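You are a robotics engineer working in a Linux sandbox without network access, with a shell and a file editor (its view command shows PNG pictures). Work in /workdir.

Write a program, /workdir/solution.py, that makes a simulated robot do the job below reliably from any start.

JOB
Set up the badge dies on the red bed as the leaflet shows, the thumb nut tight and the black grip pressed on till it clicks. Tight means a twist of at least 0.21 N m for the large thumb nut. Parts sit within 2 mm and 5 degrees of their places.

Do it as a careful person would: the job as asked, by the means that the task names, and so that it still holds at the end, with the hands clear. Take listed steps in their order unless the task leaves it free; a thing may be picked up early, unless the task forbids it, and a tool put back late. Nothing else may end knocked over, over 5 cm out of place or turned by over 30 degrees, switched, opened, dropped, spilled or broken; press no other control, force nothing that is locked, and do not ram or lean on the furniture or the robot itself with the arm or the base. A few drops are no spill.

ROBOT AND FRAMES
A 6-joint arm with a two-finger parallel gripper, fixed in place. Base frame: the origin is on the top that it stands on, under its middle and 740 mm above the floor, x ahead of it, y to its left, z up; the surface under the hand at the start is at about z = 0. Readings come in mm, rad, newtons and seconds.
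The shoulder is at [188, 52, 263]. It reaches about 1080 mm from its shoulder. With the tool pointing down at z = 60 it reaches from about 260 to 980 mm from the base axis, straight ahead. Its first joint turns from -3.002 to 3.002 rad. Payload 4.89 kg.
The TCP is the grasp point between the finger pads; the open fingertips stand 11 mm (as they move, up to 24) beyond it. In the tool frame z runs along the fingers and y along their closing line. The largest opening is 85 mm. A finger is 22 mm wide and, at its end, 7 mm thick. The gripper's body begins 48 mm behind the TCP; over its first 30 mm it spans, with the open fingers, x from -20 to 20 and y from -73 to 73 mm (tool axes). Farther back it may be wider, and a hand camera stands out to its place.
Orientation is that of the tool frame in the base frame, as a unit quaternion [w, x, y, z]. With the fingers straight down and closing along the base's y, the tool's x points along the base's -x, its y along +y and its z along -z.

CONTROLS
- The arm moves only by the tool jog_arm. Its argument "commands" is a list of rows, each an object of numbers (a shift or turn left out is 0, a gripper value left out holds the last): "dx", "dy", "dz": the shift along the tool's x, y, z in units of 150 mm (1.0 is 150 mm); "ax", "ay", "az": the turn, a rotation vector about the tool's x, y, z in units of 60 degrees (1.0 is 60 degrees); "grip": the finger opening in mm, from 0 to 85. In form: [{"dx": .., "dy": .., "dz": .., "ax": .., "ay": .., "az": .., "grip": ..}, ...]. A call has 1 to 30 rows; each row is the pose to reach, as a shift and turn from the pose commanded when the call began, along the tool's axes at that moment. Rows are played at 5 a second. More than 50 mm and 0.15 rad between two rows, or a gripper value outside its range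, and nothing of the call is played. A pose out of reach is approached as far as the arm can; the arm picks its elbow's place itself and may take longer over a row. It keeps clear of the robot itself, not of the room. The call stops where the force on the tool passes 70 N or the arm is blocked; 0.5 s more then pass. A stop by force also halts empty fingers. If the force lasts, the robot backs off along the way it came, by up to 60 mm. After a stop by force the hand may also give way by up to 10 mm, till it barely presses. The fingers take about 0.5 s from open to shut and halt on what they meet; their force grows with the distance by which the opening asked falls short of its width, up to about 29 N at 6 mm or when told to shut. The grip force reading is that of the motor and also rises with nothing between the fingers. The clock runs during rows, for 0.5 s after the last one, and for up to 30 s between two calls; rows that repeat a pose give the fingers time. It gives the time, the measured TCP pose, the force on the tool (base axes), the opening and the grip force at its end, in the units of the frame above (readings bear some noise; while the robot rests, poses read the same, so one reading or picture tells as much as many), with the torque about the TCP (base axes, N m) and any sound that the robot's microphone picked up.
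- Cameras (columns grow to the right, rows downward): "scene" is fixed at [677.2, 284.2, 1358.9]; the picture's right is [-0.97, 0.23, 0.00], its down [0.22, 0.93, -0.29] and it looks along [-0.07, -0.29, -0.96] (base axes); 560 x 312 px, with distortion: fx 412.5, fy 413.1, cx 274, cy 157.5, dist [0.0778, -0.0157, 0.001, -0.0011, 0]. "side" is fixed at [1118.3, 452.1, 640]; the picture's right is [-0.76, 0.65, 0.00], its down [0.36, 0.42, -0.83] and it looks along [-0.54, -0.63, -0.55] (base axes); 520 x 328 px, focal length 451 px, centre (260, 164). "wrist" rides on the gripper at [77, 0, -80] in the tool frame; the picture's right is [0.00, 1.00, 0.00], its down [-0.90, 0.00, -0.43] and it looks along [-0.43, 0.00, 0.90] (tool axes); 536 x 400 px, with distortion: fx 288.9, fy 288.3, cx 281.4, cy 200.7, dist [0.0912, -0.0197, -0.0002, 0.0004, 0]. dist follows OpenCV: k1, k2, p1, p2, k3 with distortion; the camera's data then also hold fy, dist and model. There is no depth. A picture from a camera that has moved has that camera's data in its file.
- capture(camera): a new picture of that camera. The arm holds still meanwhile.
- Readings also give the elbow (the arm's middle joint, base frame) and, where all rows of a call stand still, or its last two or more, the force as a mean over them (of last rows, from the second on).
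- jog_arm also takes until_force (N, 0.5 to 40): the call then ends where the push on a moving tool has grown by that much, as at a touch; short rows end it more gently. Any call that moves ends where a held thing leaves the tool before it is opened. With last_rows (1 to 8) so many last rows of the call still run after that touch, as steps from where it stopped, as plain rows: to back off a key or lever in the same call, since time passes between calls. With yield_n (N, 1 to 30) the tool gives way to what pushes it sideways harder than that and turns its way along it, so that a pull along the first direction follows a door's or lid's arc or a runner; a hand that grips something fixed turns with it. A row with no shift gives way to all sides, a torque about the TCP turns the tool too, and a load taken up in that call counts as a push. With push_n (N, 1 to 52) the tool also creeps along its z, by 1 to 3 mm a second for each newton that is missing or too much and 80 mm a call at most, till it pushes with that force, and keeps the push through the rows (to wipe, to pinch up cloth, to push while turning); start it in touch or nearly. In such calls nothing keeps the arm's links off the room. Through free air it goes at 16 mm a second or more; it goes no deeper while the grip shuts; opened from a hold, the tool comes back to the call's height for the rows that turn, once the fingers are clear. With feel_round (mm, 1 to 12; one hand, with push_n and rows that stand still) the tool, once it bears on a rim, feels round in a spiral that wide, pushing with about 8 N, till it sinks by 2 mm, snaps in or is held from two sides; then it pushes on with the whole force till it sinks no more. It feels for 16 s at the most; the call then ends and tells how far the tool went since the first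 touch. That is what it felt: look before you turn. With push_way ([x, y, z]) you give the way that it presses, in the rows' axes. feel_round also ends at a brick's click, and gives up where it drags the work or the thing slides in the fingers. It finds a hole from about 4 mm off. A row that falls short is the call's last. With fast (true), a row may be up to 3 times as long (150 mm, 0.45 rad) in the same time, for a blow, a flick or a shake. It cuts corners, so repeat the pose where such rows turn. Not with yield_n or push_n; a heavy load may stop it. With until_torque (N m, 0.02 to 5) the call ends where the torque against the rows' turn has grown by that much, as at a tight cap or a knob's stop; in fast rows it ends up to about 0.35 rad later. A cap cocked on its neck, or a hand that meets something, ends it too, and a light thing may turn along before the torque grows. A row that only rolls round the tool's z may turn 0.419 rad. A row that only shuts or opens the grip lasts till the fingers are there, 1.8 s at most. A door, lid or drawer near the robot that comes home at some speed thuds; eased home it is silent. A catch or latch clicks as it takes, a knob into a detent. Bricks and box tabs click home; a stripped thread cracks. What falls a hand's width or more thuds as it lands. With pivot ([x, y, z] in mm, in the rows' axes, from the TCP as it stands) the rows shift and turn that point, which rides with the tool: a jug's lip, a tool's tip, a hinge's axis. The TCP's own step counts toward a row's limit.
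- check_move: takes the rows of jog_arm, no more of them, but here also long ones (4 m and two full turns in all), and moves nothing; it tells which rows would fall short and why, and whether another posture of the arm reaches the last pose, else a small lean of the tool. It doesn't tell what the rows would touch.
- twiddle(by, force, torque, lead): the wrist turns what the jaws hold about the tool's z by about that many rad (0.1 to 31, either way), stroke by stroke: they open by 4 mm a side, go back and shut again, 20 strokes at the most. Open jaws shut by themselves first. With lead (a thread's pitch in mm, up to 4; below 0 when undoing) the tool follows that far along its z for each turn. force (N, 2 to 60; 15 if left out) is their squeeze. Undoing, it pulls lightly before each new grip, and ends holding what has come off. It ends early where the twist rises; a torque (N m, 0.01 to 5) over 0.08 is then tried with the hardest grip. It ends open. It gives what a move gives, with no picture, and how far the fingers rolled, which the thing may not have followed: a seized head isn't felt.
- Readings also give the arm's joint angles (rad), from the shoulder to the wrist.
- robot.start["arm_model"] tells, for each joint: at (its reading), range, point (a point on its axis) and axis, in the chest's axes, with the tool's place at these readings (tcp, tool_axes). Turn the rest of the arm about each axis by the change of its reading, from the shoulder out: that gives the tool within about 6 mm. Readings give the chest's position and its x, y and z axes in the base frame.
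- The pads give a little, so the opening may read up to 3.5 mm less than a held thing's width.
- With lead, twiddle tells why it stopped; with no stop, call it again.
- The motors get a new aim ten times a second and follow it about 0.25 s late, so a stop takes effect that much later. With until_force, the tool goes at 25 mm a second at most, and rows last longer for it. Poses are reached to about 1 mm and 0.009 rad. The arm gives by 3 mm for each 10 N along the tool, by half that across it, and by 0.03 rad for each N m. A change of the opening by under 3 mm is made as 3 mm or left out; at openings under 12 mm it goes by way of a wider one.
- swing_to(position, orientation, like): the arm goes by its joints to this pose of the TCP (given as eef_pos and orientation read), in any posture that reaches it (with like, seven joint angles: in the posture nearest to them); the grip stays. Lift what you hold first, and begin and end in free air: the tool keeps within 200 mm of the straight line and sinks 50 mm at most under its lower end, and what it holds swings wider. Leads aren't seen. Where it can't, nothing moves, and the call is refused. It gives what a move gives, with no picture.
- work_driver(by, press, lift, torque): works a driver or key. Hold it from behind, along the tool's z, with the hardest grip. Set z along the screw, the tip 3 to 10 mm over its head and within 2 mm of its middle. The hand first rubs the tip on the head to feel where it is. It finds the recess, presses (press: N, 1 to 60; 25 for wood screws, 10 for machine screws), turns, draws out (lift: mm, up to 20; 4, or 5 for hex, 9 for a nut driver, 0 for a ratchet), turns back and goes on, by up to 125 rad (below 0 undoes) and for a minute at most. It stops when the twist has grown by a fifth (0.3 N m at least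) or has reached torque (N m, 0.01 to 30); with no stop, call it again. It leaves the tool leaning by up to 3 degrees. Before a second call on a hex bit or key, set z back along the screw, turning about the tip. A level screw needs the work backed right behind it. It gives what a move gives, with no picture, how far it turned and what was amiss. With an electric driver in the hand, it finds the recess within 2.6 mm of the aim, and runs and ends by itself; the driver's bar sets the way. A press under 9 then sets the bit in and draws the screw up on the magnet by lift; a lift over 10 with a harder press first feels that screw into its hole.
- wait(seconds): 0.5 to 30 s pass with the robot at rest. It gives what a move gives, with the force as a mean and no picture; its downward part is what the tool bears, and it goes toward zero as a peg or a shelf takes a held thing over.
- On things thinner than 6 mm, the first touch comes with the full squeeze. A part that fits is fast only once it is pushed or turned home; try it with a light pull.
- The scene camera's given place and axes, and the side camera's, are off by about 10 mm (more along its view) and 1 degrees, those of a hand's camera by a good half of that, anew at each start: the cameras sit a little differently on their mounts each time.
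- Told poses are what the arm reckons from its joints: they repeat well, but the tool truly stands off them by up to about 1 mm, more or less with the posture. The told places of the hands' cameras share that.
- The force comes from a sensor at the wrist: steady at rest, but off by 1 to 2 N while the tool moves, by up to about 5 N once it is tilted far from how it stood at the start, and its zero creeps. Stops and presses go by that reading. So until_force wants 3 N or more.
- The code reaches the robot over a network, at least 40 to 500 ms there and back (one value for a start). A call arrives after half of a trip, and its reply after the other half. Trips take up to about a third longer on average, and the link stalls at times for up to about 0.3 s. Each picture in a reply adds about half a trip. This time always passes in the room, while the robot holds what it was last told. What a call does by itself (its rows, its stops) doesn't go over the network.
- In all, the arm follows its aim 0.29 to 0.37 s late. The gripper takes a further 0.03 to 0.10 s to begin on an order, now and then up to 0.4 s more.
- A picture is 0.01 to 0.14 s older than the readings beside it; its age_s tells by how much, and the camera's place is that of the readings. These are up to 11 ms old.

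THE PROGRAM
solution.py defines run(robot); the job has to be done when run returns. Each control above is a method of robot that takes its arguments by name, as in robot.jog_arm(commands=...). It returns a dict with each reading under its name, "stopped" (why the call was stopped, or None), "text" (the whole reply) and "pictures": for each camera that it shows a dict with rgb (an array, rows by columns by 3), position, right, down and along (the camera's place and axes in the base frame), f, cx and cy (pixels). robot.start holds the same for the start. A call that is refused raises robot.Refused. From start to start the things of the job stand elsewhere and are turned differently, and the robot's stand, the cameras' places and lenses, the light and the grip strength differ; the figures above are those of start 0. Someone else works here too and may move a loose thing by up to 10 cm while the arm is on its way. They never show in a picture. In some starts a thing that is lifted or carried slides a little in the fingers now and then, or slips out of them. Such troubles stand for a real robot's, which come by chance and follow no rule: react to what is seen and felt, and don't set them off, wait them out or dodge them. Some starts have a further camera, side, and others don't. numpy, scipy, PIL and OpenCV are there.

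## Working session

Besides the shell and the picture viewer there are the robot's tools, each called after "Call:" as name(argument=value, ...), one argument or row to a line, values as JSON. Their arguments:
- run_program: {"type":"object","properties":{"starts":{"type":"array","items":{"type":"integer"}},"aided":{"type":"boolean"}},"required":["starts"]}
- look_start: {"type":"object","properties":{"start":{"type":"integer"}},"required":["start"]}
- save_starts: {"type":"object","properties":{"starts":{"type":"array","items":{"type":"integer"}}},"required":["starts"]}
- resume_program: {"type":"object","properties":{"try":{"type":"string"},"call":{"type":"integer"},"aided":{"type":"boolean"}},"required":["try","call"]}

Start 0 reads:
time: 0.0
eef_pos: [355.7, -376.9, 284.9]
orientation: [-0.001, 0.0, 1.0, 0.0]
contact_force: [0.0, 0.0, 0.0]
ft_torque: [0.0, 0.0, 0.0]
finger_gap: 85.1
grasp_force: 0.1
joint angles: [-1.189, 0.007, 0.0, 1.988, 1.993, 1.571, -1.189]
elbow: [67.1, 0.0, 688.0]
chest position: [0.1, -0.3, 263.0]
chest axes: [[1.0, -0.0004, 0.0], [0.0004, 1.0, 0.0], [0.0, 0.0, 1.0]]
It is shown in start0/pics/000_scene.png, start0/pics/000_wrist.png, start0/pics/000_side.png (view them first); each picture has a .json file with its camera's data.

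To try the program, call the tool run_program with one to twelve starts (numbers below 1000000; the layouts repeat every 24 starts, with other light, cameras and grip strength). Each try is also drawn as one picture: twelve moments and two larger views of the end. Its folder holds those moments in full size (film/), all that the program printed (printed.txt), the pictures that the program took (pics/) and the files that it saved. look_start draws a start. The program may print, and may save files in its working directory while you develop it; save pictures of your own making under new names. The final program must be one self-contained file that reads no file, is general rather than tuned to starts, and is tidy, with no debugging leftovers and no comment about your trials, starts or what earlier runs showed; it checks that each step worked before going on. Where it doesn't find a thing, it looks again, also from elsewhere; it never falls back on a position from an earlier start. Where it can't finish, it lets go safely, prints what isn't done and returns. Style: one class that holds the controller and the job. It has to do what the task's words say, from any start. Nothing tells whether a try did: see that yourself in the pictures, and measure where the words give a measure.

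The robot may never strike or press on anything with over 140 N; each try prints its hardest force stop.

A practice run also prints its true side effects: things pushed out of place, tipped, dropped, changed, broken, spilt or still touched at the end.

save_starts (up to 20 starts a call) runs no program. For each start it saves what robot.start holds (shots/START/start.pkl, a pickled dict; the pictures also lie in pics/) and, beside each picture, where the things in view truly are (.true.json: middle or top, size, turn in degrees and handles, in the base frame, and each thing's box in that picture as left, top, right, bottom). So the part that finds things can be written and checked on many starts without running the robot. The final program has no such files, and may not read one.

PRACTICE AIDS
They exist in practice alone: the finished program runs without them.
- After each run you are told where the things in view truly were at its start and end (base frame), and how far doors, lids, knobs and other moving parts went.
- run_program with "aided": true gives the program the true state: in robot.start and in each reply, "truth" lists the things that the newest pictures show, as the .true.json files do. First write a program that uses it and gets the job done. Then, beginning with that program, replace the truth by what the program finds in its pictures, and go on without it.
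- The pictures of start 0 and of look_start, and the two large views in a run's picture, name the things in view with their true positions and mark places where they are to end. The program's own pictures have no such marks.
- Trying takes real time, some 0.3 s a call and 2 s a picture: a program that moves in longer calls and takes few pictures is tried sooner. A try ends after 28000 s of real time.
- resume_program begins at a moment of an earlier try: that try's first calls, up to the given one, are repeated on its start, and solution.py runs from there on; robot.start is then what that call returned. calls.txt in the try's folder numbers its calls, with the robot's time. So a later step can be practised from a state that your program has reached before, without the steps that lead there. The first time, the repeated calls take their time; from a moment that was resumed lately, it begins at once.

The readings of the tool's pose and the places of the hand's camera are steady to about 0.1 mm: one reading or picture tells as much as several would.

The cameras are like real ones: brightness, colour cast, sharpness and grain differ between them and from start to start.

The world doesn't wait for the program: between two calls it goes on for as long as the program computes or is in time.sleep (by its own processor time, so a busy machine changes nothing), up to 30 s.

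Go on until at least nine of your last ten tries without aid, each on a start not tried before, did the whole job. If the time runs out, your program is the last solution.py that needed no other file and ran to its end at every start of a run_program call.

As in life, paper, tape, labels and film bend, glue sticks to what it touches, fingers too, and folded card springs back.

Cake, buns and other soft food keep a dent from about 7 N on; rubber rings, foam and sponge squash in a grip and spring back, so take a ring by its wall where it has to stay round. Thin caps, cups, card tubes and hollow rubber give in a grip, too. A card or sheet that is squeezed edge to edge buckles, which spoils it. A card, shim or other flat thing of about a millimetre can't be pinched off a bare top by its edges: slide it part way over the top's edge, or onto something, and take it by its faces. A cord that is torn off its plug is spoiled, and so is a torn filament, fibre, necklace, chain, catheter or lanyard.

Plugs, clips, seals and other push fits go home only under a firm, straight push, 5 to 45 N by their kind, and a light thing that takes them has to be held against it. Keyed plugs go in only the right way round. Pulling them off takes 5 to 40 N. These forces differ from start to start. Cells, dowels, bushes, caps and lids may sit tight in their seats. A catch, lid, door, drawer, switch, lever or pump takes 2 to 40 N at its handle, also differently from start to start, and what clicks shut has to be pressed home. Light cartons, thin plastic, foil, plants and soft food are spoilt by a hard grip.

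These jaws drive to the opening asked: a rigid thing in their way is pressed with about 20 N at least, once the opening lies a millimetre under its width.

```bash
cd /workdir; ls -laR . | head -50; cat start0/pics/*.json; nproc; free -g; python3 -V; pip list 2>/dev/null
```

```text
.:
total 16
drwxr-xr-x  4 agent agent 4096 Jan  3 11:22 .
drwxr-xr-x 22 root  root  4096 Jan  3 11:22 ..
drwxr-xr-x  2 agent agent 4096 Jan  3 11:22 pics
drwxr-xr-x  3 agent agent 4096 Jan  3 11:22 start0

./pics:
total 8
drwxr-xr-x 2 agent agent 4096 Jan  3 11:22 .
drwxr-xr-x 4 agent agent 4096 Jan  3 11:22 ..

./start0:
total 12
drwxr-xr-x 3 agent agent 4096 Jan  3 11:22 .
drwxr-xr-x 4 agent agent 4096 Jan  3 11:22 ..
drwxr-xr-x 2 agent agent 4096 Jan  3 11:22 pics

./start0/pics:
total 844
drwxr-xr-x 2 agent agent   4096 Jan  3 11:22 .
drwxr-xr-x 3 agent agent   4096 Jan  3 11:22 ..
-rw-r--r-- 1 agent agent    274 Jan  1  1970 000_scene.json
-rw-r--r-- 1 agent agent 284482 Jan  1  1970 000_scene.png
-rw-r--r-- 1 agent agent    195 Jan  1  1970 000_side.json
-rw-r--r-- 1 agent agent 281322 Jan  1  1970 000_side.png
-rw-r--r-- 1 agent agent    272 Jan  1  1970 000_wrist.json
-rw-r--r-- 1 agent agent 271169 Jan  1  1970 000_wrist.png
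{"position": [677.2, 284.2, 1358.9], "right": [-0.9743, 0.2252, 0.0], "down": [0.2153, 0.9316, -0.2927], "along": [-0.0659, -0.2852, -0.9562], "f": 412.5, "cx": 274.0, "cy": 157.5, "fy": 413.1, "dist": [0.0778, -0.0157, 0.001, -0.0011, 0], "model": "radial", "age_s": 0.022}{"position": [1118.3, 452.1, 640.0], "right": [-0.7597, 0.6503, 0.0], "down": [0.3604, 0.421, -0.8324], "along": [-0.5413, -0.6324, -0.5542], "f": 450.6, "cx": 260.0, "cy": 164.0, "age_s": 0.046}{"position": [278.5, -377.9, 364.6], "right": [0.0012, 1.0, -0.0004], "down": [0.903, -0.0009, 0.4297], "along": [0.4297, -0.0009, -0.903], "f": 288.9, "cx": 281.4, "cy": 200.7, "fy": 288.3, "dist": [0.0912, -0.0197, -0.0002, 0.0004, 0], "model": "radial", "age_s": 0.022}2
               total        used        free      shared  buff/cache   available
Mem:               3           0           3           0           0           3
Swap:              0           0           0
Python 3.13.15
```

View /workdir/start0/pics/000_scene.png

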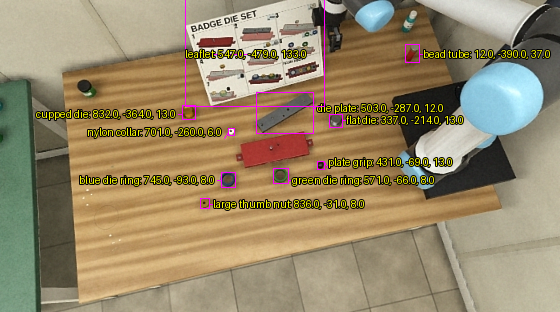

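View /workdir/start0/pics/000_wrist.png

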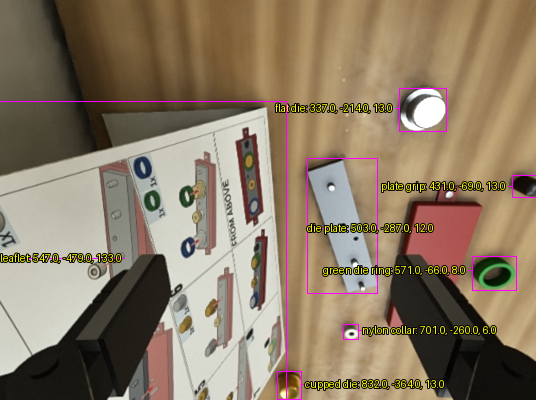

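View /workdir/start0/pics/000_side.png

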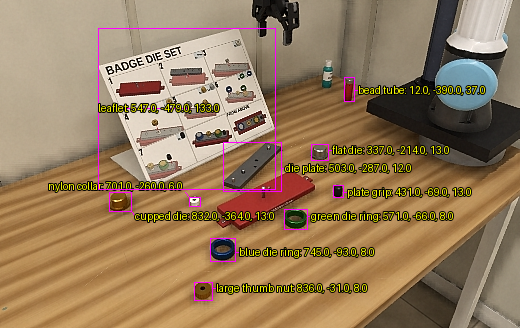

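Call:
save_starts(
  starts=[0,1,2,3,4,5,6,7,8,9,10,11],
)

```text
shots/0: start.pkl, pics/000_scene.true.json, pics/000_wrist.true.json, pics/000_side.true.json
shots/1: start.pkl, pics/000_scene.true.json, pics/000_wrist.true.json, pics/000_side.true.json
shots/2: start.pkl, pics/000_scene.true.json, pics/000_wrist.true.json, pics/000_side.true.json
shots/3: start.pkl, pics/000_scene.true.json, pics/000_wrist.true.json, pics/000_side.true.json
shots/4: start.pkl, pics/000_scene.true.json, pics/000_wrist.true.json, pics/000_side.true.json
shots/5: start.pkl, pics/000_scene.true.json, pics/000_wrist.true.json, pics/000_side.true.json
shots/6: start.pkl, pics/000_scene.true.json, pics/000_wrist.true.json, pics/000_side.true.json
shots/7: start.pkl, pics/000_scene.true.json, pics/000_wrist.true.json, pics/000_side.true.json
shots/8: start.pkl, pics/000_scene.true.json, pics/000_wrist.true.json, pics/000_side.true.json
shots/9: start.pkl, pics/000_scene.true.json, pics/000_wrist.true.json, pics/000_side.true.json
shots/10: start.pkl, pics/000_scene.true.json, pics/000_wrist.true.json, pics/000_side.true.json
shots/11: start.pkl, pics/000_scene.true.json, pics/000_wrist.true.json, pics/000_side.true.json
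```

Call:
look_start(
  start=1,
)

```text
time: 0.0
eef_pos: [374.1, -297.7, 261.0]
orientation: [0.0, 0.0, 1.0, 0.0]
contact_force: [0.0, 0.0, 0.0]
ft_torque: [0.0, 0.0, 0.0]
finger_gap: 85.3
grasp_force: 0.1
joint angles: [-1.073, -0.082, 0.0, 2.142, 2.058, 1.571, -1.072]
elbow: [49.0, 33.9, 686.9]
chest position: [0.0, -0.3, 262.9]
chest axes: [[1.0, -0.0001, 0.0], [0.0001, 1.0, 0.0], [0.0, 0.0, 1.0]]
pictures: runs/002_start1/pics/000_scene.png, runs/002_start1/pics/000_wrist.png, runs/002_start1/pics/000_side.png
```

```bash
cd /workdir; ls -R shots/0 runs; for i in 0 1; do cat shots/$i/pics/000_scene.true.json; echo; done; python3 -c "
import pickle
d=pickle.load(open('shots/0/start.pkl','rb'))
for k,v in d.items():
    if k=='pictures':
        for c,p in v.items(): print(c,{a:(b if a!='rgb' else b.shape) for a,b in p.items()})
    else: print(k,v)
import cv2,scipy,numpy; print(cv2.__version__,scipy.__version__,numpy.__version__)
"
```

```text
runs:
002_start1

runs/002_start1:
pics

runs/002_start1/pics:
000_scene.json
000_scene.png
000_side.json
000_side.png
000_wrist.json
000_wrist.png

shots/0:
pics
start.pkl

shots/0/pics:
000_scene.json
000_scene.png
000_scene.true.json
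000_side.json
000_side.png
000_side.true.json
000_wrist.json
000_wrist.png
000_wrist.true.json
{"time_s": 0.0, "things": [{"name": "die plate", "centre": [503.0, -287.0, 12.0], "size": [212.0, 46.0, 24.0], "yaw": 19.0, "tilt": 0, "foot_top_z": [0.0, 24.0], "box": [256, 92, 313, 133]}, {"name": "nylon collar", "centre": [701.0, -260.0, 6.0], "size": [22.0, 22.0, 11.0], "yaw": 95.0, "tilt": 0, "foot_top_z": [0.0, 11.0], "box": [228, 128, 234, 135]}, {"name": "flat die", "centre": [337.0, -214.0, 13.0], "size": [46.0, 46.0, 26.0], "yaw": 134.0, "tilt": 0, "foot_top_z": [0.0, 26.0], "box": [329, 114, 342, 127]}, {"name": "blue die ring", "centre": [745.0, -93.0, 8.0], "size": [48.0, 48.0, 16.0], "yaw": -92.0, "tilt": 0, "foot_top_z": [0.0, 16.0], "box": [221, 172, 235, 187]}, {"name": "cupped die", "centre": [832.0, -364.0, 13.0], "size": [46.0, 46.0, 26.0], "yaw": -19.0, "tilt": 0, "foot_top_z": [0.0, 26.0], "box": [182, 105, 195, 119]}, {"name": "green die ring", "centre": [571.0, -66.0, 8.0], "size": [48.0, 48.0, 16.0], "yaw": 117.0, "tilt": 0, "foot_top_z": [0.0, 16.0], "box": [273, 168, 288, 183]}, {"name": "large thumb nut", "centre": [836.0, -31.0, 8.0], "size": [30.0, 30.0, 15.0], "yaw": -16.0, "tilt": 0, "foot_top_z": [0.0, 15.0], "box": [200, 198, 209, 208]}, {"name": "plate grip", "centre": [431.0, -69.0, 13.0], "size": [22.0, 22.0, 26.0], "yaw": 178.0, "tilt": 0, "foot_top_z": [0.0, 26.0], "box": [317, 161, 324, 169]}, {"name": "leaflet", "centre": [547.0, -479.0, 133.0], "size": [420.0, 193.0, 265.0], "yaw": -177.0, "tilt": 0, "foot_top_z": [0.0, 265.0], "box": [185, -1, 324, 106]}, {"name": "bead tube", "centre": [12.0, -390.0, 37.0], "size": [27.0, 27.0, 74.0], "yaw": 162.0, "tilt": 0, "foot_top_z": [0.0, 74.0], "box": [405, 44, 419, 62]}]}
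{"time_s": 0.0, "things": [{"name": "die plate", "centre": [519.0, -381.0, 12.0], "size": [212.0, 46.0, 24.0], "yaw": -15.0, "tilt": 0, "foot_top_z": [0.0, 24.0], "box": [242, 88, 302, 102]}, {"name": "nylon collar", "centre": [806.0, -172.0, 6.0], "size": [22.0, 22.0, 11.0], "yaw": 33.0, "tilt": 0, "foot_top_z": [0.0, 11.0], "box": [201, 165, 208, 173]}, {"name": "flat die", "centre": [246.0, -287.0, 13.0], "size": [46.0, 46.0, 26.0], "yaw": 112.0, "tilt": 0, "foot_top_z": [0.0, 26.0], "box": [347, 94, 360, 107]}, {"name": "blue die ring", "centre": [714.0, -388.0, 8.0], "size": [48.0, 48.0, 16.0], "yaw": 83.0, "tilt": 0, "foot_top_z": [0.0, 16.0], "box": [211, 98, 226, 112]}, {"name": "cupped die", "centre": [914.0, -231.0, 13.0], "size": [46.0, 46.0, 26.0], "yaw": 115.0, "tilt": 0, "foot_top_z": [0.0, 26.0], "box": [162, 154, 177, 167]}, {"name": "green die ring", "centre": [324.0, -288.0, 8.0], "size": [48.0, 48.0, 16.0], "yaw": -6.0, "tilt": 0, "foot_top_z": [0.0, 16.0], "box": [325, 99, 340, 113]}, {"name": "large thumb nut", "centre": [803.0, -92.0, 8.0], "size": [30.0, 30.0, 15.0], "yaw": 171.0, "tilt": 0, "foot_top_z": [0.0, 15.0], "box": [205, 187, 215, 196]}, {"name": "plate grip", "centre": [250.0, -352.0, 13.0], "size": [22.0, 22.0, 26.0], "yaw": 37.0, "tilt": 0, "foot_top_z": [0.0, 26.0], "box": [344, 80, 351, 88]}, {"name": "leaflet", "centre": [427.0, -567.0, 133.0], "size": [420.0, 193.0, 265.0], "yaw": 176.0, "tilt": 0, "foot_top_z": [0.0, 265.0], "box": [217, 0, 337, 76]}]}
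stopped None
text time: 0.0
eef_pos: [355.7, -376.9, 284.9]
orientation: [-0.001, 0.0, 1.0, 0.0]
contact_force: [0.0, 0.0, 0.0]
ft_torque: [0.0, 0.0, 0.0]
finger_gap: 85.1
grasp_force: 0.1
joint angles: [-1.189, 0.007, 0.0, 1.988, 1.993, 1.571, -1.189]
elbow: [67.1, 0.0, 688.0]
chest position: [0.1, -0.3, 263.0]
chest axes: [[1.0, -0.0004, 0.0], [0.0004, 1.0, 0.0], [0.0, 0.0, 1.0]]
time 0.0
eef_pos [355.7, -376.9, 284.9]
orientation [-0.001, 0.0, 1.0, 0.0]
contact_force [0.0, 0.0, 0.0]
ft_torque [0.0, 0.0, 0.0]
finger_gap 85.1
grasp_force 0.1
joint angles [-1.189, 0.007, 0.0, 1.988, 1.993, 1.571, -1.189]
elbow [67.1, 0.0, 688.0]
chest position [0.1, -0.3, 263.0]
chest axes [[1.0, -0.0004, 0.0], [0.0004, 1.0, 0.0], [0.0, 0.0, 1.0]]
scene {'position': array([ 677.2,  284.2, 1358.9]), 'right': array([-0.9743,  0.2252,  0.    ]), 'down': array([ 0.2153,  0.9316, -0.2927]), 'along': array([-0.0659, -0.2852, -0.9562]), 'f': 412.5, 'cx': 274.0, 'cy': 157.5, 'fy': 413.1, 'dist': array([ 0.0778, -0.0157,  0.001 , -0.0011,  0.    ]), 'model': 'radial', 'age_s': 0.022, 'rgb': (312, 560, 3)}
wrist {'position': array([ 278.5, -377.9,  364.6]), 'right': array([ 1.2e-03,  1.0e+00, -4.0e-04]), 'down': array([ 9.030e-01, -9.000e-04,  4.297e-01]), 'along': array([ 4.297e-01, -9.000e-04, -9.030e-01]), 'f': 288.9, 'cx': 281.4, 'cy': 200.7, 'fy': 288.3, 'dist': array([ 0.0912, -0.0197, -0.0002,  0.0004,  0.    ]), 'model': 'radial', 'age_s': 0.022, 'rgb': (400, 536, 3)}
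side {'position': array([1118.3,  452.1,  640. ]), 'right': array([-0.7597,  0.6503,  0.    ]), 'down': array([ 0.3604,  0.421 , -0.8324]), 'along': array([-0.5413, -0.6324, -0.5542]), 'f': 450.6, 'cx': 260.0, 'cy': 164.0, 'age_s': 0.046, 'rgb': (328, 520, 3)}
arm_model {'at': [-1.18822, 0.00611, 0.0, 1.98793, 1.99386, 1.57167, -1.18805], 'range': [[-2.96706, 2.96706], [-1.65806, 1.95477], [0.0, 0.0], [0.03491, 2.86234], [-1.15192, 4.76475], [-2.96706, 2.96706], [-3.05433, 3.05433]], 'point': [[60.0, 0.0, 0.0], [188.0, 51.5, 0.0], [188.0, 51.5, 0.0], [67.5, 0.2, 425.0], [200.9, -331.4, 264.0], [318.7, -284.0, 264.0], [356.0, -376.7, 164.0]], 'axis': [[0.0, 0.0, 1.0], [0.9277, 0.3734, 0.0], [0.0, 0.0, 0.0], [0.9277, 0.3734, 0.0], [-0.9277, -0.3734, 0.0], [-0.3734, 0.9277, 0.0003], [-0.0009, 0.0, -1.0]], 'slides': [False, False, False, False, False, False, False], 'tcp': [355.9, -376.7, 21.9], 'tool_axes': [[-1.0, 0.0001, 0.0009], [0.0001, 1.0, 0.0], [-0.0009, 0.0, -1.0]]}
4.12.0 1.16.1 2.3.5
```

Call:
save_starts(
  starts=[12,13,14,15,16,17,18,19,20,21,22,23],
)

```text
shots/12: start.pkl, pics/000_scene.true.json, pics/000_wrist.true.json, pics/000_side.true.json
shots/13: start.pkl, pics/000_scene.true.json, pics/000_wrist.true.json, pics/000_side.true.json
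shots/14: start.pkl, pics/000_scene.true.json, pics/000_wrist.true.json, pics/000_side.true.json
shots/15: start.pkl, pics/000_scene.true.json, pics/000_wrist.true.json, pics/000_side.true.json
shots/16: start.pkl, pics/000_scene.true.json, pics/000_wrist.true.json, pics/000_side.true.json
shots/17: start.pkl, pics/000_scene.true.json, pics/000_wrist.true.json, pics/000_side.true.json
shots/18: start.pkl, pics/000_scene.true.json, pics/000_wrist.true.json, pics/000_side.true.json
shots/19: start.pkl, pics/000_scene.true.json, pics/000_wrist.true.json, pics/000_side.true.json
shots/20: start.pkl, pics/000_scene.true.json, pics/000_wrist.true.json, pics/000_side.true.json
shots/21: start.pkl, pics/000_scene.true.json, pics/000_wrist.true.json, pics/000_side.true.json
shots/22: start.pkl, pics/000_scene.true.json, pics/000_wrist.true.json, pics/000_side.true.json
shots/23: start.pkl, pics/000_scene.true.json, pics/000_wrist.true.json, pics/000_side.true.json
```

View /workdir/runs/002_start1/pics/000_side.png

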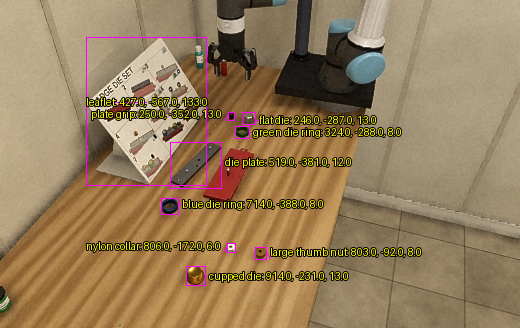

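```bash
cd /workdir; mkdir -p dev; cat > dev/mont.py <<'E'
import pickle,cv2,numpy as np,json
for cam in ['scene','side','wrist']:
  for part in range(2):
    ims=[]
    for i in range(part*12,part*12+12):
        d=pickle.load(open(f'shots/{i}/start.pkl','rb'))
        if cam in d['pictures']:
            im=d['pictures'][cam]['rgb'][:,:,::-1].copy()
        else: im=np.zeros((328,520,3),np.uint8)
        cv2.putText(im,str(i),(5,20),0,0.7,(0,255,255),2)
        ims.append(im)
    h=max(i.shape[0] for i in ims);w=max(i.shape[1] for i in ims)
    ims=[cv2.copyMakeBorder(i,0,h-i.shape[0],0,w-i.shape[1],0) for i in ims]
    cv2.imwrite(f'dev/m_{cam}{part}.png',np.vstack([np.hstack(ims[r*3:r*3+3]) for r in range(4)]))
for i in range(24):
    d=pickle.load(open(f'shots/{i}/start.pkl','rb'))
    th={}
    for c in d['pictures']:
        for t in json.load(open(f'shots/{i}/pics/000_{c}.true.json'))['things']: th[t['name']]=t
    print(i,d['eef_pos'],{c:(p['rgb'].shape[:2],round(p['f'])) for c,p in d['pictures'].items()}, d['pictures']['scene']['position'])
    print('   ','; '.join(f"{n} {t['centre'][0]:.0f},{t['centre'][1]:.0f},{t['centre'][2]:.0f} y{t['yaw']:.0f} {[int(s) for s in t['size']]}" for n,t in th.items()))
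E
python3 dev/mont.py
```

```text
0 [355.7, -376.9, 284.9] {'scene': ((312, 560), 412), 'wrist': ((400, 536), 289), 'side': ((328, 520), 451)} [ 677.2  284.2 1358.9]
    die plate 503,-287,12 y19 [212, 46, 24]; nylon collar 701,-260,6 y95 [22, 22, 11]; flat die 337,-214,13 y134 [46, 46, 26]; blue die ring 745,-93,8 y-92 [48, 48, 16]; cupped die 832,-364,13 y-19 [46, 46, 26]; green die ring 571,-66,8 y117 [48, 48, 16]; large thumb nut 836,-31,8 y-16 [30, 30, 15]; plate grip 431,-69,13 y178 [22, 22, 26]; leaflet 547,-479,133 y-177 [420, 193, 265]; bead tube 12,-390,37 y162 [27, 27, 74]
1 [374.1, -297.7, 261.0] {'scene': ((312, 560), 310), 'wrist': ((400, 536), 289), 'side': ((328, 520), 451)} [ 659.4  103.9 1033.6]
    die plate 519,-381,12 y-15 [212, 46, 24]; nylon collar 806,-172,6 y33 [22, 22, 11]; flat die 246,-287,13 y112 [46, 46, 26]; blue die ring 714,-388,8 y83 [48, 48, 16]; cupped die 914,-231,13 y115 [46, 46, 26]; green die ring 324,-288,8 y-6 [48, 48, 16]; large thumb nut 803,-92,8 y171 [30, 30, 15]; plate grip 250,-352,13 y37 [22, 22, 26]; leaflet 427,-567,133 y176 [420, 193, 265]
2 [354.7, -493.7, 323.7] {'scene': ((312, 560), 308), 'wrist': ((400, 536), 289), 'side': ((328, 520), 360)} [ 601.6 -229.7 1010.1]
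    die plate 456,-323,12 y164 [212, 46, 24]; nylon collar 880,-224,6 y-169 [22, 22, 11]; flat die 234,-240,13 y118 [46, 46, 26]; blue die ring 706,-286,8 y-104 [48, 48, 16]; cupped die 704,-160,13 y30 [46, 46, 26]; green die ring 268,-337,8 y75 [48, 48, 16]; large thumb nut 773,-364,8 y-72 [30, 30, 15]; plate grip 342,-126,13 y164 [22, 22, 26]; leaflet 470,-511,133 y-180 [420, 193, 265]
3 [309.5, -500.2, 332.9] {'scene': ((312, 560), 341), 'wrist': ((400, 536), 289), 'side': ((328, 520), 405)} [521.4 100.7 987.7]
    die plate 396,-382,12 y-9 [212, 46, 24]; nylon collar 826,-368,6 y-46 [22, 22, 11]; flat die 493,-135,13 y20 [46, 46, 26]; blue die ring 607,-367,8 y32 [48, 48, 16]; cupped die 762,-174,13 y-47 [46, 46, 26]; green die ring 358,-171,8 y59 [48, 48, 16]; large thumb nut 773,-295,8 y137 [30, 30, 15]; plate grip 322,-310,13 y124 [22, 22, 26]; leaflet 558,-566,133 y179 [420, 193, 265]
4 [497.6, 69.4, 311.4] {'scene': ((312, 560), 304), 'wrist': ((400, 536), 289), 'side': ((328, 520), 434)} [ 538.4 -248.8 1078.9]
    die plate 483,-293,12 y156 [212, 46, 24]; nylon collar 754,-100,6 y83 [22, 22, 11]; flat die 307,-296,13 y78 [46, 46, 26]; blue die ring 959,-245,8 y-154 [48, 48, 16]; cupped die 790,-193,13 y84 [46, 46, 26]; green die ring 488,-28,8 y43 [48, 48, 16]; large thumb nut 893,-120,8 y27 [30, 30, 15]; plate grip 200,-270,13 y-58 [22, 22, 26]
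5 [582.6, 198.9, 336.5] {'scene': ((312, 560), 326), 'wrist': ((400, 536), 289), 'side': ((328, 520), 401)} [ 646.4 -370.9 1042.8]
    die plate 624,-15,12 y-12 [212, 46, 24]; nylon collar 353,-137,6 y106 [22, 22, 11]; flat die 882,-68,13 y-19 [46, 46, 26]; blue die ring 546,-274,8 y133 [48, 48, 16]; cupped die 467,26,13 y-11 [46, 46, 26]; green die ring 767,-266,8 y0 [48, 48, 16]; large thumb nut 388,-300,8 y-42 [30, 30, 15]; plate grip 809,15,13 y-161 [22, 22, 26]; leaflet 684,198,133 y5 [420, 193, 265]
6 [-24.4, -566.3, 353.8] {'scene': ((312, 560), 412), 'wrist': ((400, 536), 289), 'side': ((328, 520), 363)} [-150.5 -672.5 1330.3]
    die plate 286,-721,12 y-99 [212, 46, 24]; nylon collar 18,-381,6 y-154 [22, 22, 11]; flat die 189,-829,13 y-88 [46, 46, 26]; blue die ring 366,-281,8 y156 [48, 48, 16]; cupped die 273,-391,13 y-14 [46, 46, 26]; green die ring 106,-514,8 y108 [48, 48, 16]; large thumb nut 269,-287,8 y33 [30, 30, 15]; plate grip 49,-756,13 y-136 [22, 22, 26]
7 [178.6, -424.7, 317.1] {'scene': ((312, 560), 304), 'wrist': ((400, 536), 289), 'side': ((328, 520), 395)} [ 238.2  -17.8 1022.5]
    die plate 493,-336,12 y167 [212, 46, 24]; nylon collar 671,-105,6 y111 [22, 22, 11]; flat die 286,-392,13 y131 [46, 46, 26]; blue die ring 781,-281,8 y-91 [48, 48, 16]; cupped die 847,-474,13 y-153 [46, 46, 26]; green die ring 247,-159,8 y-146 [48, 48, 16]; large thumb nut 660,-350,8 y106 [30, 30, 15]; plate grip 485,-70,13 y46 [22, 22, 26]; bead tube -29,-468,37 y164 [27, 27, 74]; paint bottle -52,-588,47 y-152 [33, 31, 94]
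8 [242.8, -440.1, 274.0] {'scene': ((312, 560), 316), 'wrist': ((400, 536), 289), 'side': ((328, 520), 406)} [ 541.6   17.3 1043.7]
    die plate 439,-81,12 y-160 [212, 46, 24]; nylon collar 642,-246,6 y64 [22, 22, 11]; flat die 296,-195,13 y136 [46, 46, 26]; blue die ring 779,-20,8 y89 [48, 48, 16]; cupped die 688,-178,13 y124 [46, 46, 26]; green die ring 380,-275,8 y-114 [48, 48, 16]; large thumb nut 560,-253,8 y-6 [30, 30, 15]; plate grip 476,-291,13 y115 [22, 22, 26]; bead tube -11,-485,37 y170 [27, 27, 74]; paint bottle -23,-607,47 y-147 [33, 31, 94]; leaflet 600,-484,133 y-173 [420, 193, 265]
9 [600.0, 108.4, 329.7] {'scene': ((312, 560), 277), 'wrist': ((400, 536), 289), 'side': ((328, 520), 451)} [ 849.7  -66.8 1052.9]
    die plate 646,-270,12 y-151 [212, 46, 24]; nylon collar 894,-174,6 y-68 [22, 22, 11]; flat die 323,-189,13 y172 [46, 46, 26]; blue die ring 765,-142,8 y-97 [48, 48, 16]; cupped die 898,-290,13 y-24 [46, 46, 26]; green die ring 447,-296,8 y-61 [48, 48, 16]; large thumb nut 1019,-44,8 y10 [30, 30, 15]; plate grip 345,-31,13 y145 [22, 22, 26]
10 [359.0, -269.9, 343.7] {'scene': ((312, 560), 383), 'wrist': ((400, 536), 289), 'side': ((328, 520), 451)} [ 514.5   55.8 1086.1]
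    die plate 639,-139,12 y157 [212, 46, 24]; nylon collar 688,-348,6 y-163 [22, 22, 11]; flat die 187,-429,13 y120 [46, 46, 26]; blue die ring 903,-225,8 y-3 [48, 48, 16]; cupped die 935,-386,13 y-136 [46, 46, 26]; green die ring 414,-354,8 y104 [48, 48, 16]; large thumb nut 799,-312,8 y-164 [30, 30, 15]; plate grip 331,-375,13 y130 [22, 22, 26]
11 [514.9, -70.0, 273.2] {'scene': ((312, 560), 373), 'wrist': ((400, 536), 289), 'side': ((328, 520), 451)} [ 657.9   36.2 1026.2]
    die plate 360,-115,12 y38 [212, 46, 24]; nylon collar 581,-107,6 y130 [22, 22, 11]; flat die 252,-267,13 y21 [46, 46, 26]; blue die ring 738,-318,8 y-96 [48, 48, 16]; cupped die 762,-156,13 y-169 [46, 46, 26]; green die ring 640,-350,8 y-143 [48, 48, 16]; large thumb nut 930,-255,8 y145 [30, 30, 15]; plate grip 302,-331,13 y32 [22, 22, 26]
12 [419.0, -328.1, 303.2] {'scene': ((312, 560), 245), 'wrist': ((400, 536), 289), 'side': ((328, 520), 451)} [ 748.8  146.1 1016. ]
    die plate 792,-206,12 y4 [212, 46, 24]; nylon collar 538,-9,6 y124 [22, 22, 11]; flat die 306,-248,13 y-122 [46, 46, 26]; blue die ring 733,-13,8 y166 [48, 48, 16]; cupped die 926,-5,13 y-53 [46, 46, 26]; green die ring 394,-90,8 y130 [48, 48, 16]; large thumb nut 477,9,8 y-23 [30, 30, 15]; plate grip 312,-57,13 y-47 [22, 22, 26]; leaflet 560,-410,133 y-173 [420, 193, 265]
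13 [529.1, 157.7, 347.9] {'scene': ((312, 560), 294), 'wrist': ((400, 536), 289), 'side': ((328, 520), 408)} [676.8 149.1 967.9]
    die plate 498,-247,12 y-20 [212, 46, 24]; nylon collar 622,-37,6 y-19 [22, 22, 11]; flat die 303,-182,13 y-126 [46, 46, 26]; blue die ring 700,-242,8 y2 [48, 48, 16]; cupped die 844,-104,13 y-173 [46, 46, 26]; green die ring 413,11,8 y26 [48, 48, 16]; large thumb nut 767,-9,8 y172 [30, 30, 15]; plate grip 269,-26,13 y56 [22, 22, 26]
14 [359.0, -350.2, 293.8] {'scene': ((312, 560), 327), 'wrist': ((400, 536), 289), 'side': ((328, 520), 394)} [ 5.6910e+02 -6.0000e-01  1.0735e+03]
    die plate 544,-115,12 y160 [212, 46, 24]; nylon collar 909,-373,6 y176 [22, 22, 11]; flat die 192,-410,13 y-112 [46, 46, 26]; blue die ring 745,-327,8 y149 [48, 48, 16]; cupped die 839,-358,13 y-26 [46, 46, 26]; green die ring 302,-337,8 y-16 [48, 48, 16]; large thumb nut 678,-232,8 y15 [30, 30, 15]; plate grip 232,-228,13 y-50 [22, 22, 26]; leaflet 539,-572,133 y164 [420, 193, 265]
15 [484.5, 38.3, 261.2] {'scene': ((312, 560), 319), 'wrist': ((400, 536), 289), 'side': ((328, 520), 451)} [775.1 120.4 943.3]
    die plate 528,-318,12 y3 [212, 46, 24]; nylon collar 760,-215,6 y133 [22, 22, 11]; flat die 366,-232,13 y152 [46, 46, 26]; blue die ring 755,52,8 y117 [48, 48, 16]; cupped die 872,-165,13 y-70 [46, 46, 26]; green die ring 513,-15,8 y-154 [48, 48, 16]; large thumb nut 837,-294,8 y0 [30, 30, 15]; plate grip 563,-77,13 y79 [22, 22, 26]
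16 [442.7, -255.0, 269.3] {'scene': ((312, 560), 286), 'wrist': ((400, 536), 289), 'side': ((328, 520), 451)} [ 570.2  -80.4 1054.1]
    die plate 540,-295,12 y-21 [212, 46, 24]; nylon collar 687,-265,6 y27 [22, 22, 11]; flat die 216,-405,13 y42 [46, 46, 26]; blue die ring 772,-235,8 y113 [48, 48, 16]; cupped die 763,-75,13 y-42 [46, 46, 26]; green die ring 492,-52,8 y176 [48, 48, 16]; large thumb nut 819,-144,8 y39 [30, 30, 15]; plate grip 341,-209,13 y167 [22, 22, 26]; leaflet 584,-496,133 y-171 [420, 193, 265]
17 [241.7, -517.8, 361.3] {'scene': ((312, 560), 319), 'wrist': ((400, 536), 289), 'side': ((328, 520), 395)} [ 543.5   88.7 1070.4]
    die plate 585,-341,12 y-146 [212, 46, 24]; nylon collar 770,-467,6 y166 [22, 22, 11]; flat die 231,-269,13 y23 [46, 46, 26]; blue die ring 864,-224,8 y-83 [48, 48, 16]; cupped die 901,-347,13 y117 [46, 46, 26]; green die ring 263,-363,8 y105 [48, 48, 16]; large thumb nut 683,-117,8 y-103 [30, 30, 15]; plate grip 325,-229,13 y156 [22, 22, 26]; leaflet 504,-544,133 y179 [420, 193, 265]; bead tube -43,-479,37 y163 [27, 27, 74]
18 [500.9, -211.2, 287.6] {'scene': ((312, 560), 412), 'wrist': ((400, 536), 289), 'side': ((328, 520), 451)} [ 509.7  -12.5 1416.6]
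    die plate 405,-337,12 y180 [212, 46, 24]; nylon collar 940,-239,6 y-8 [22, 22, 11]; flat die 440,-55,13 y166 [46, 46, 26]; blue die ring 717,-273,8 y124 [48, 48, 16]; cupped die 593,-26,13 y-16 [46, 46, 26]; green die ring 581,-275,8 y-138 [48, 48, 16]; large thumb nut 832,-282,8 y-142 [30, 30, 15]; plate grip 254,-199,13 y169 [22, 22, 26]; leaflet 583,-482,133 y-172 [420, 193, 265]
19 [301.7, -451.5, 271.8] {'scene': ((312, 560), 329), 'wrist': ((400, 536), 289), 'side': ((328, 520), 451)} [ 648.2  164.8 1017.2]
    die plate 649,-365,12 y173 [212, 46, 24]; nylon collar 821,-309,6 y-107 [22, 22, 11]; flat die 259,-398,13 y4 [46, 46, 26]; blue die ring 933,-390,8 y5 [48, 48, 16]; cupped die 834,-143,13 y117 [46, 46, 26]; green die ring 302,-330,8 y-15 [48, 48, 16]; large thumb nut 692,-293,8 y39 [30, 30, 15]; plate grip 443,-334,13 y11 [22, 22, 26]; leaflet 551,-506,133 y176 [420, 193, 265]; bead tube -36,-453,37 y160 [27, 27, 74]
20 [533.0, -107.3, 322.7] {'scene': ((312, 560), 342), 'wrist': ((400, 536), 289), 'side': ((328, 520), 451)} [ 859.1    4.3 1028.8]
    die plate 597,-50,12 y43 [212, 46, 24]; nylon collar 535,-336,6 y-173 [22, 22, 11]; flat die 599,-333,13 y110 [46, 46, 26]; blue die ring 971,-262,8 y-152 [48, 48, 16]; cupped die 878,-347,13 y35 [46, 46, 26]; green die ring 445,-100,8 y92 [48, 48, 16]; large thumb nut 806,-165,8 y-160 [30, 30, 15]; plate grip 294,-291,13 y-82 [22, 22, 26]
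21 [588.5, -210.7, 302.2] {'scene': ((312, 560), 381), 'wrist': ((400, 536), 289), 'side': ((328, 520), 451)} [535.6 210.7 981.4]
    die plate 572,-76,12 y11 [212, 46, 24]; nylon collar 974,-151,6 y-167 [22, 22, 11]; flat die 363,-282,13 y168 [46, 46, 26]; blue die ring 589,-287,8 y-124 [48, 48, 16]; cupped die 750,-262,13 y13 [46, 46, 26]; green die ring 272,-265,8 y-158 [48, 48, 16]; large thumb nut 771,-64,8 y23 [30, 30, 15]; plate grip 446,-305,13 y-28 [22, 22, 26]; leaflet 563,-499,133 y-172 [420, 193, 265]
22 [329.2, -325.4, 335.5] {'scene': ((312, 560), 305), 'wrist': ((400, 536), 289), 'side': ((328, 520), 451)} [747.6  77.9 993.7]
    die plate 601,-43,12 y8 [212, 46, 24]; nylon collar 796,-282,6 y-57 [22, 22, 11]; flat die 301,-275,13 y140 [46, 46, 26]; blue die ring 611,-145,8 y-114 [48, 48, 16]; cupped die 561,-346,13 y128 [46, 46, 26]; green die ring 376,-365,8 y-60 [48, 48, 16]; large thumb nut 799,-210,8 y155 [30, 30, 15]; plate grip 380,-77,13 y106 [22, 22, 26]; leaflet 630,-549,133 y-177 [420, 193, 265]
23 [378.5, -346.6, 333.7] {'scene': ((312, 560), 412), 'wrist': ((400, 536), 289), 'side': ((328, 520), 451)} [ 524.6  104.4 1062.9]
    die plate 673,-249,12 y-145 [212, 46, 24]; nylon collar 808,-188,6 y3 [22, 22, 11]; flat die 173,-290,13 y-148 [46, 46, 26]; blue die ring 708,41,8 y-72 [48, 48, 16]; cupped die 942,-107,13 y99 [46, 46, 26]; green die ring 455,-310,8 y85 [48, 48, 16]; large thumb nut 865,-299,8 y171 [30, 30, 15]; plate grip 333,-289,13 y-58 [22, 22, 26]; leaflet 599,-492,133 y-175 [420, 193, 265]
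```

View /workdir/dev/m_scene0.png

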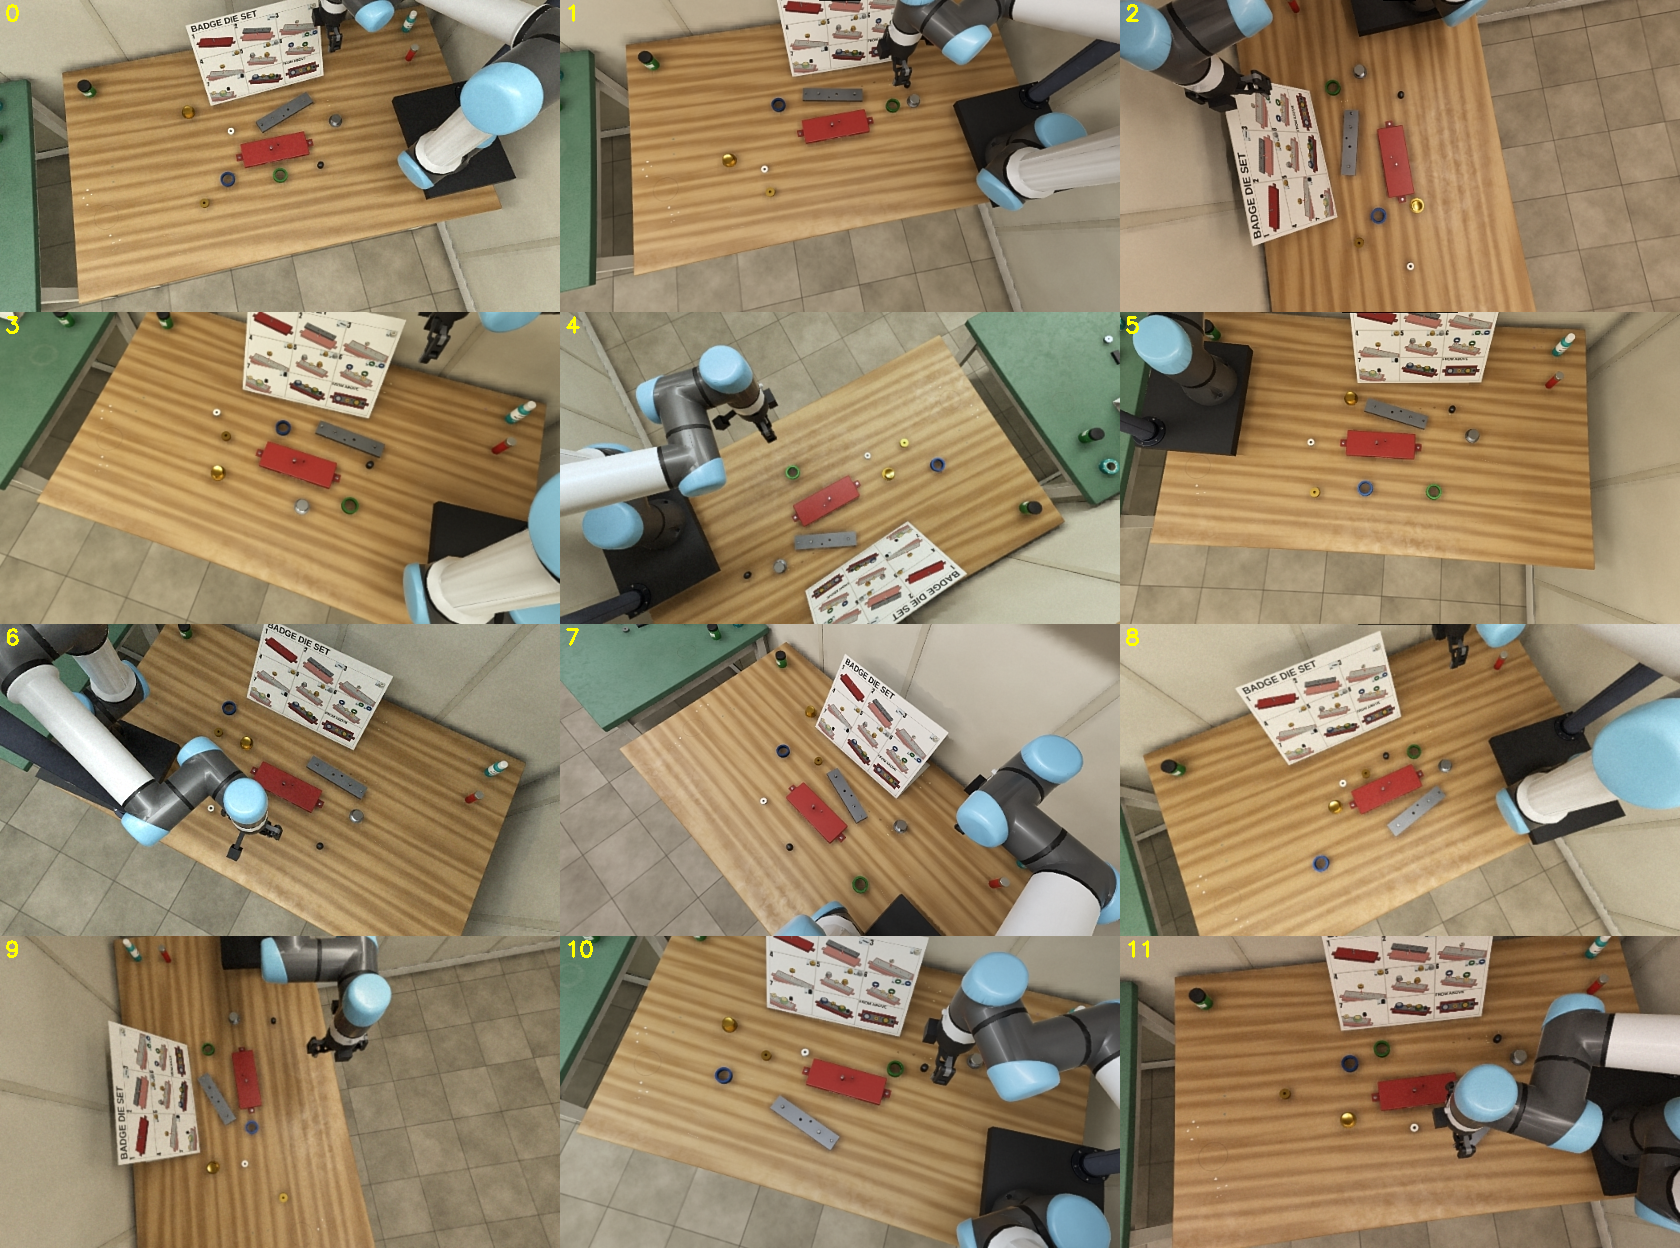

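View /workdir/dev/m_scene1.png

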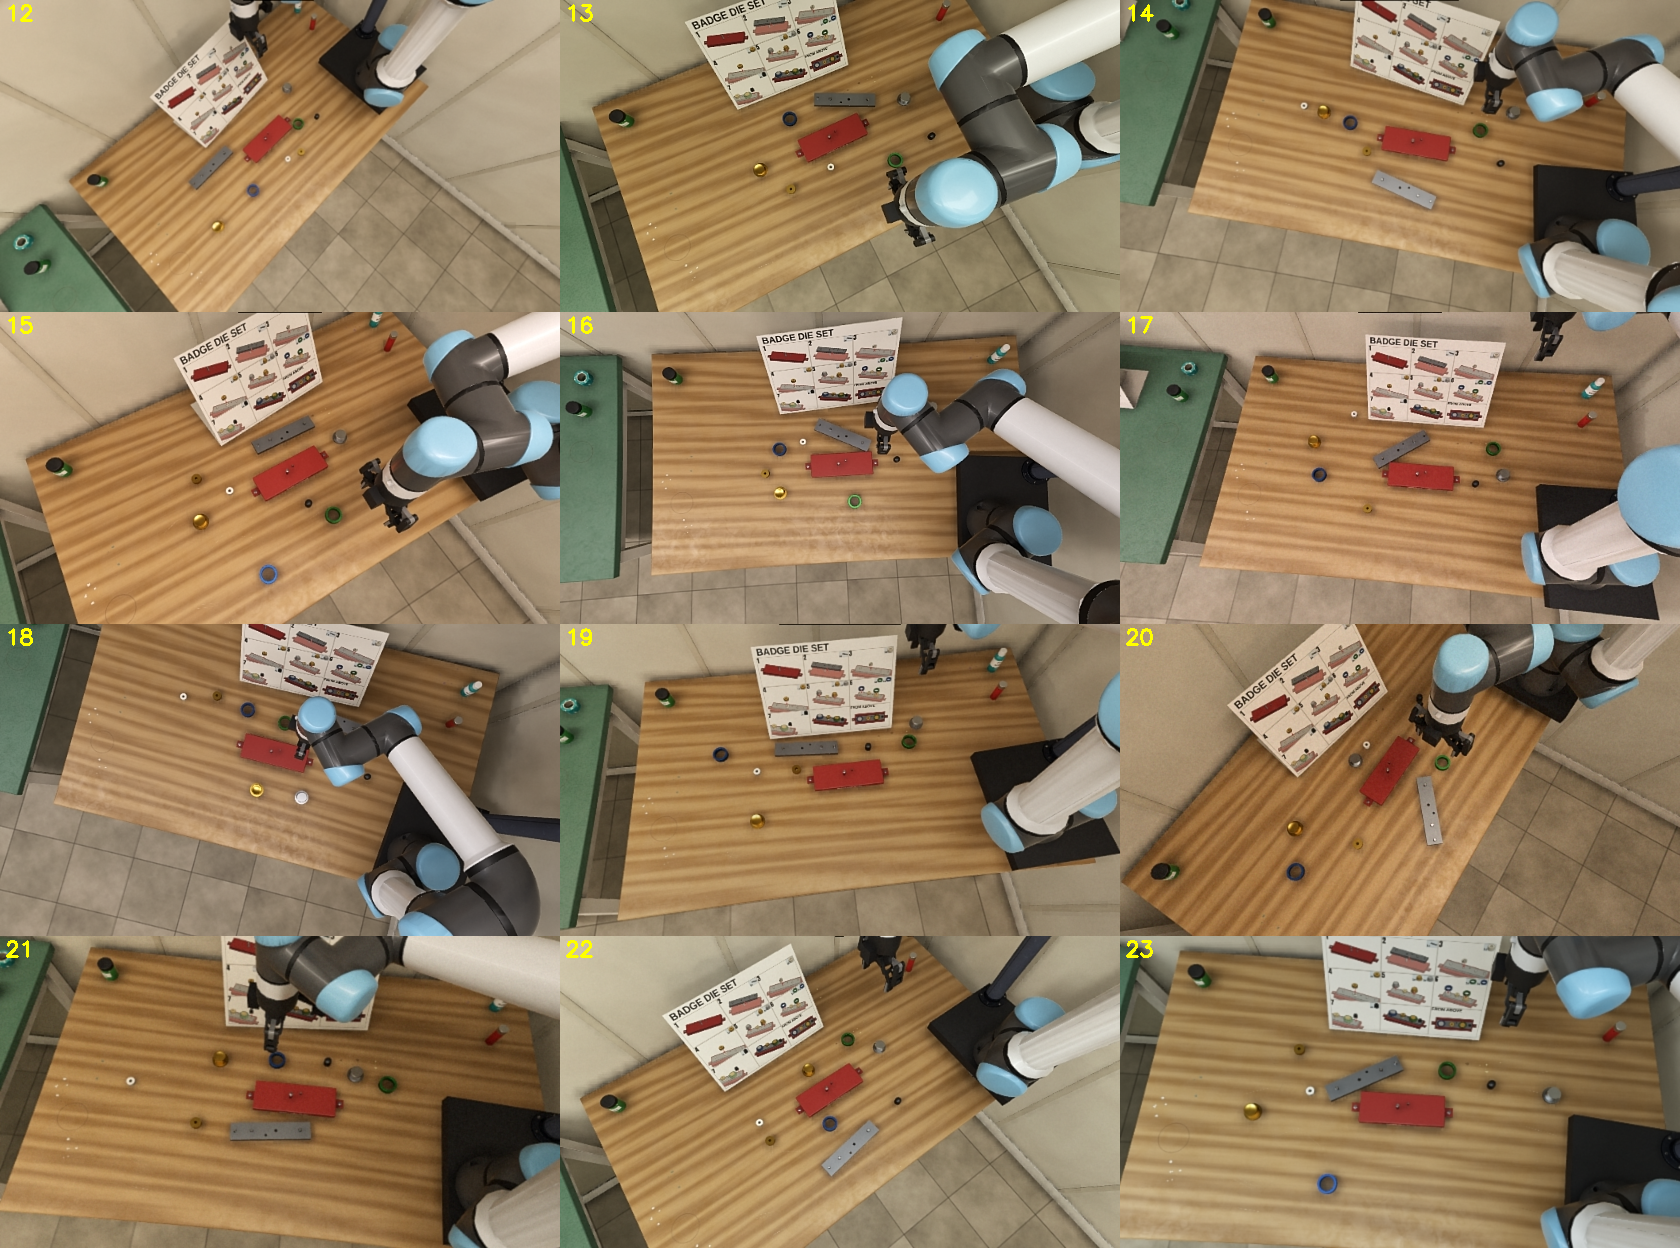

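```bash
cd /workdir; cat > dev/base.py <<'E'
import numpy as np, cv2, pickle
from scipy.spatial.transform import Rotation as Rot

CAM_T=np.array([77.,0,-80])
def down(yaw,tilt=0.0):
    """tool x points along base direction yaw (deg); tilt turns tool z toward -x tool"""
    a=np.radians(yaw)
    x=np.array([np.cos(a),np.sin(a),0]);z=np.array([0,0,-1.]);y=np.cross(z,x)
    R=np.column_stack([x,y,z])
    return R@Rot.from_rotvec([0,-np.radians(tilt),0]).as_matrix()
class B:
    def __init__(s,robot):
        s.r=robot; s.note(robot.start); s.p=s.mp.copy(); s.R=s.mR.copy(); s.n=0; s.shots=[]
    def note(s,o):
        s.o=o
        if 'eef_pos' in o:
            s.mp=np.array(o['eef_pos'],float); w,x,y,z=o['orientation']; s.mR=Rot.from_quat([x,y,z,w]).as_matrix()
        return o
    def rows(s,p,R,step=45,astep=0.14,grip=None):
        d=s.R.T@(np.array(p,float)-s.p); rv=Rot.from_matrix(s.R.T@R).as_rotvec()
        n=max(1,int(np.ceil(max(np.linalg.norm(d)/step,np.linalg.norm(rv)/astep))))
        out=[]
        for i in range(1,n+1):
            a=d*i/n/150; b=rv*i/n/np.radians(60)
            row=dict(dx=a[0],dy=a[1],dz=a[2],ax=b[0],ay=b[1],az=b[2])
            if grip is not None: row['grip']=grip
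            out.append({k:float(v) for k,v in row.items()})
        return out
    def go(s,p,R=None,step=45,grip=None,hold=0,**kw):
        R=s.R if R is None else R
        rows=s.rows(p,R,step,grip=grip)
        if len(rows)+hold>30:
            mid=s.R@Rot.from_rotvec(Rot.from_matrix(s.R.T@R).as_rotvec()/2).as_matrix()
            s.go((s.p+np.array(p))/2,mid,step,grip,**kw)
            return s.go(p,R,step,grip,hold,**kw)
        o=s.note(s.r.jog_arm(commands=rows+[rows[-1]]*hold,**kw))
        if o['stopped'] or np.linalg.norm(s.mp-p)>4:
            print('STOP',o['stopped'],s.mp,p); s.p=s.mp.copy(); s.R=s.mR.copy()
        else: s.p=np.array(p,float); s.R=R
        return o
    def shot(s,name,cam='wrist'):
        o=s.r.capture(camera=cam); pic=o['pictures'][cam]
        pickle.dump(dict(pic=pic,p=s.mp,R=s.mR,truth=o.get('truth'),gap=s.o.get('finger_gap')),open(name+'.pkl','wb'))
        cv2.imwrite('my_'+name+'.png',pic['rgb'][:,:,::-1])
        return o
    def look(s,target,dist,yaw,tilt,name):
        R=down(yaw,tilt); along=R@np.array([-0.43,0,0.903])
        p=np.array(target,float)-along*dist-R@CAM_T
        s.go(p,R); return s.shot(name)
E
cat dev/base.py > solution.py; cat >> solution.py <<'E'
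def run(robot):
    b=B(robot)
    print(robot.start.keys())
    print(robot.start.get('truth'))
    o=b.go([450,-200,330]); print(o['text'], o['pictures'].keys())
    b.go([547,-200,330],down(135)); b.go([547,-200,330],down(90))
    n=np.array([0,0.89,0.45]); up=np.array([0,-0.45,0.89]); c=np.array([547,-449,133.])
    b.look(c-up*0+[0,-30,30],340,90,25,'L')
    for r in range(3):
        for k in range(3):
            t=c+np.array([140*(1-k),0,0])+up*(70-88*r)+up*35
            b.look(t,200,90,20,f'L{r}{k}')
    b.go([547,-200,250],down(90))
    b.go([547,-200,250],down(135))
    b.go([547,-200,250],down(180))
    b.look([580,-160,20],260,180,0,'bed')
    b.look([600,-160,20],200,180,0,'bed2')
    b.look([523,-287,10],200,180,0,'plate')
    print(b.o['text'])
E
```

```text
(no output)
```

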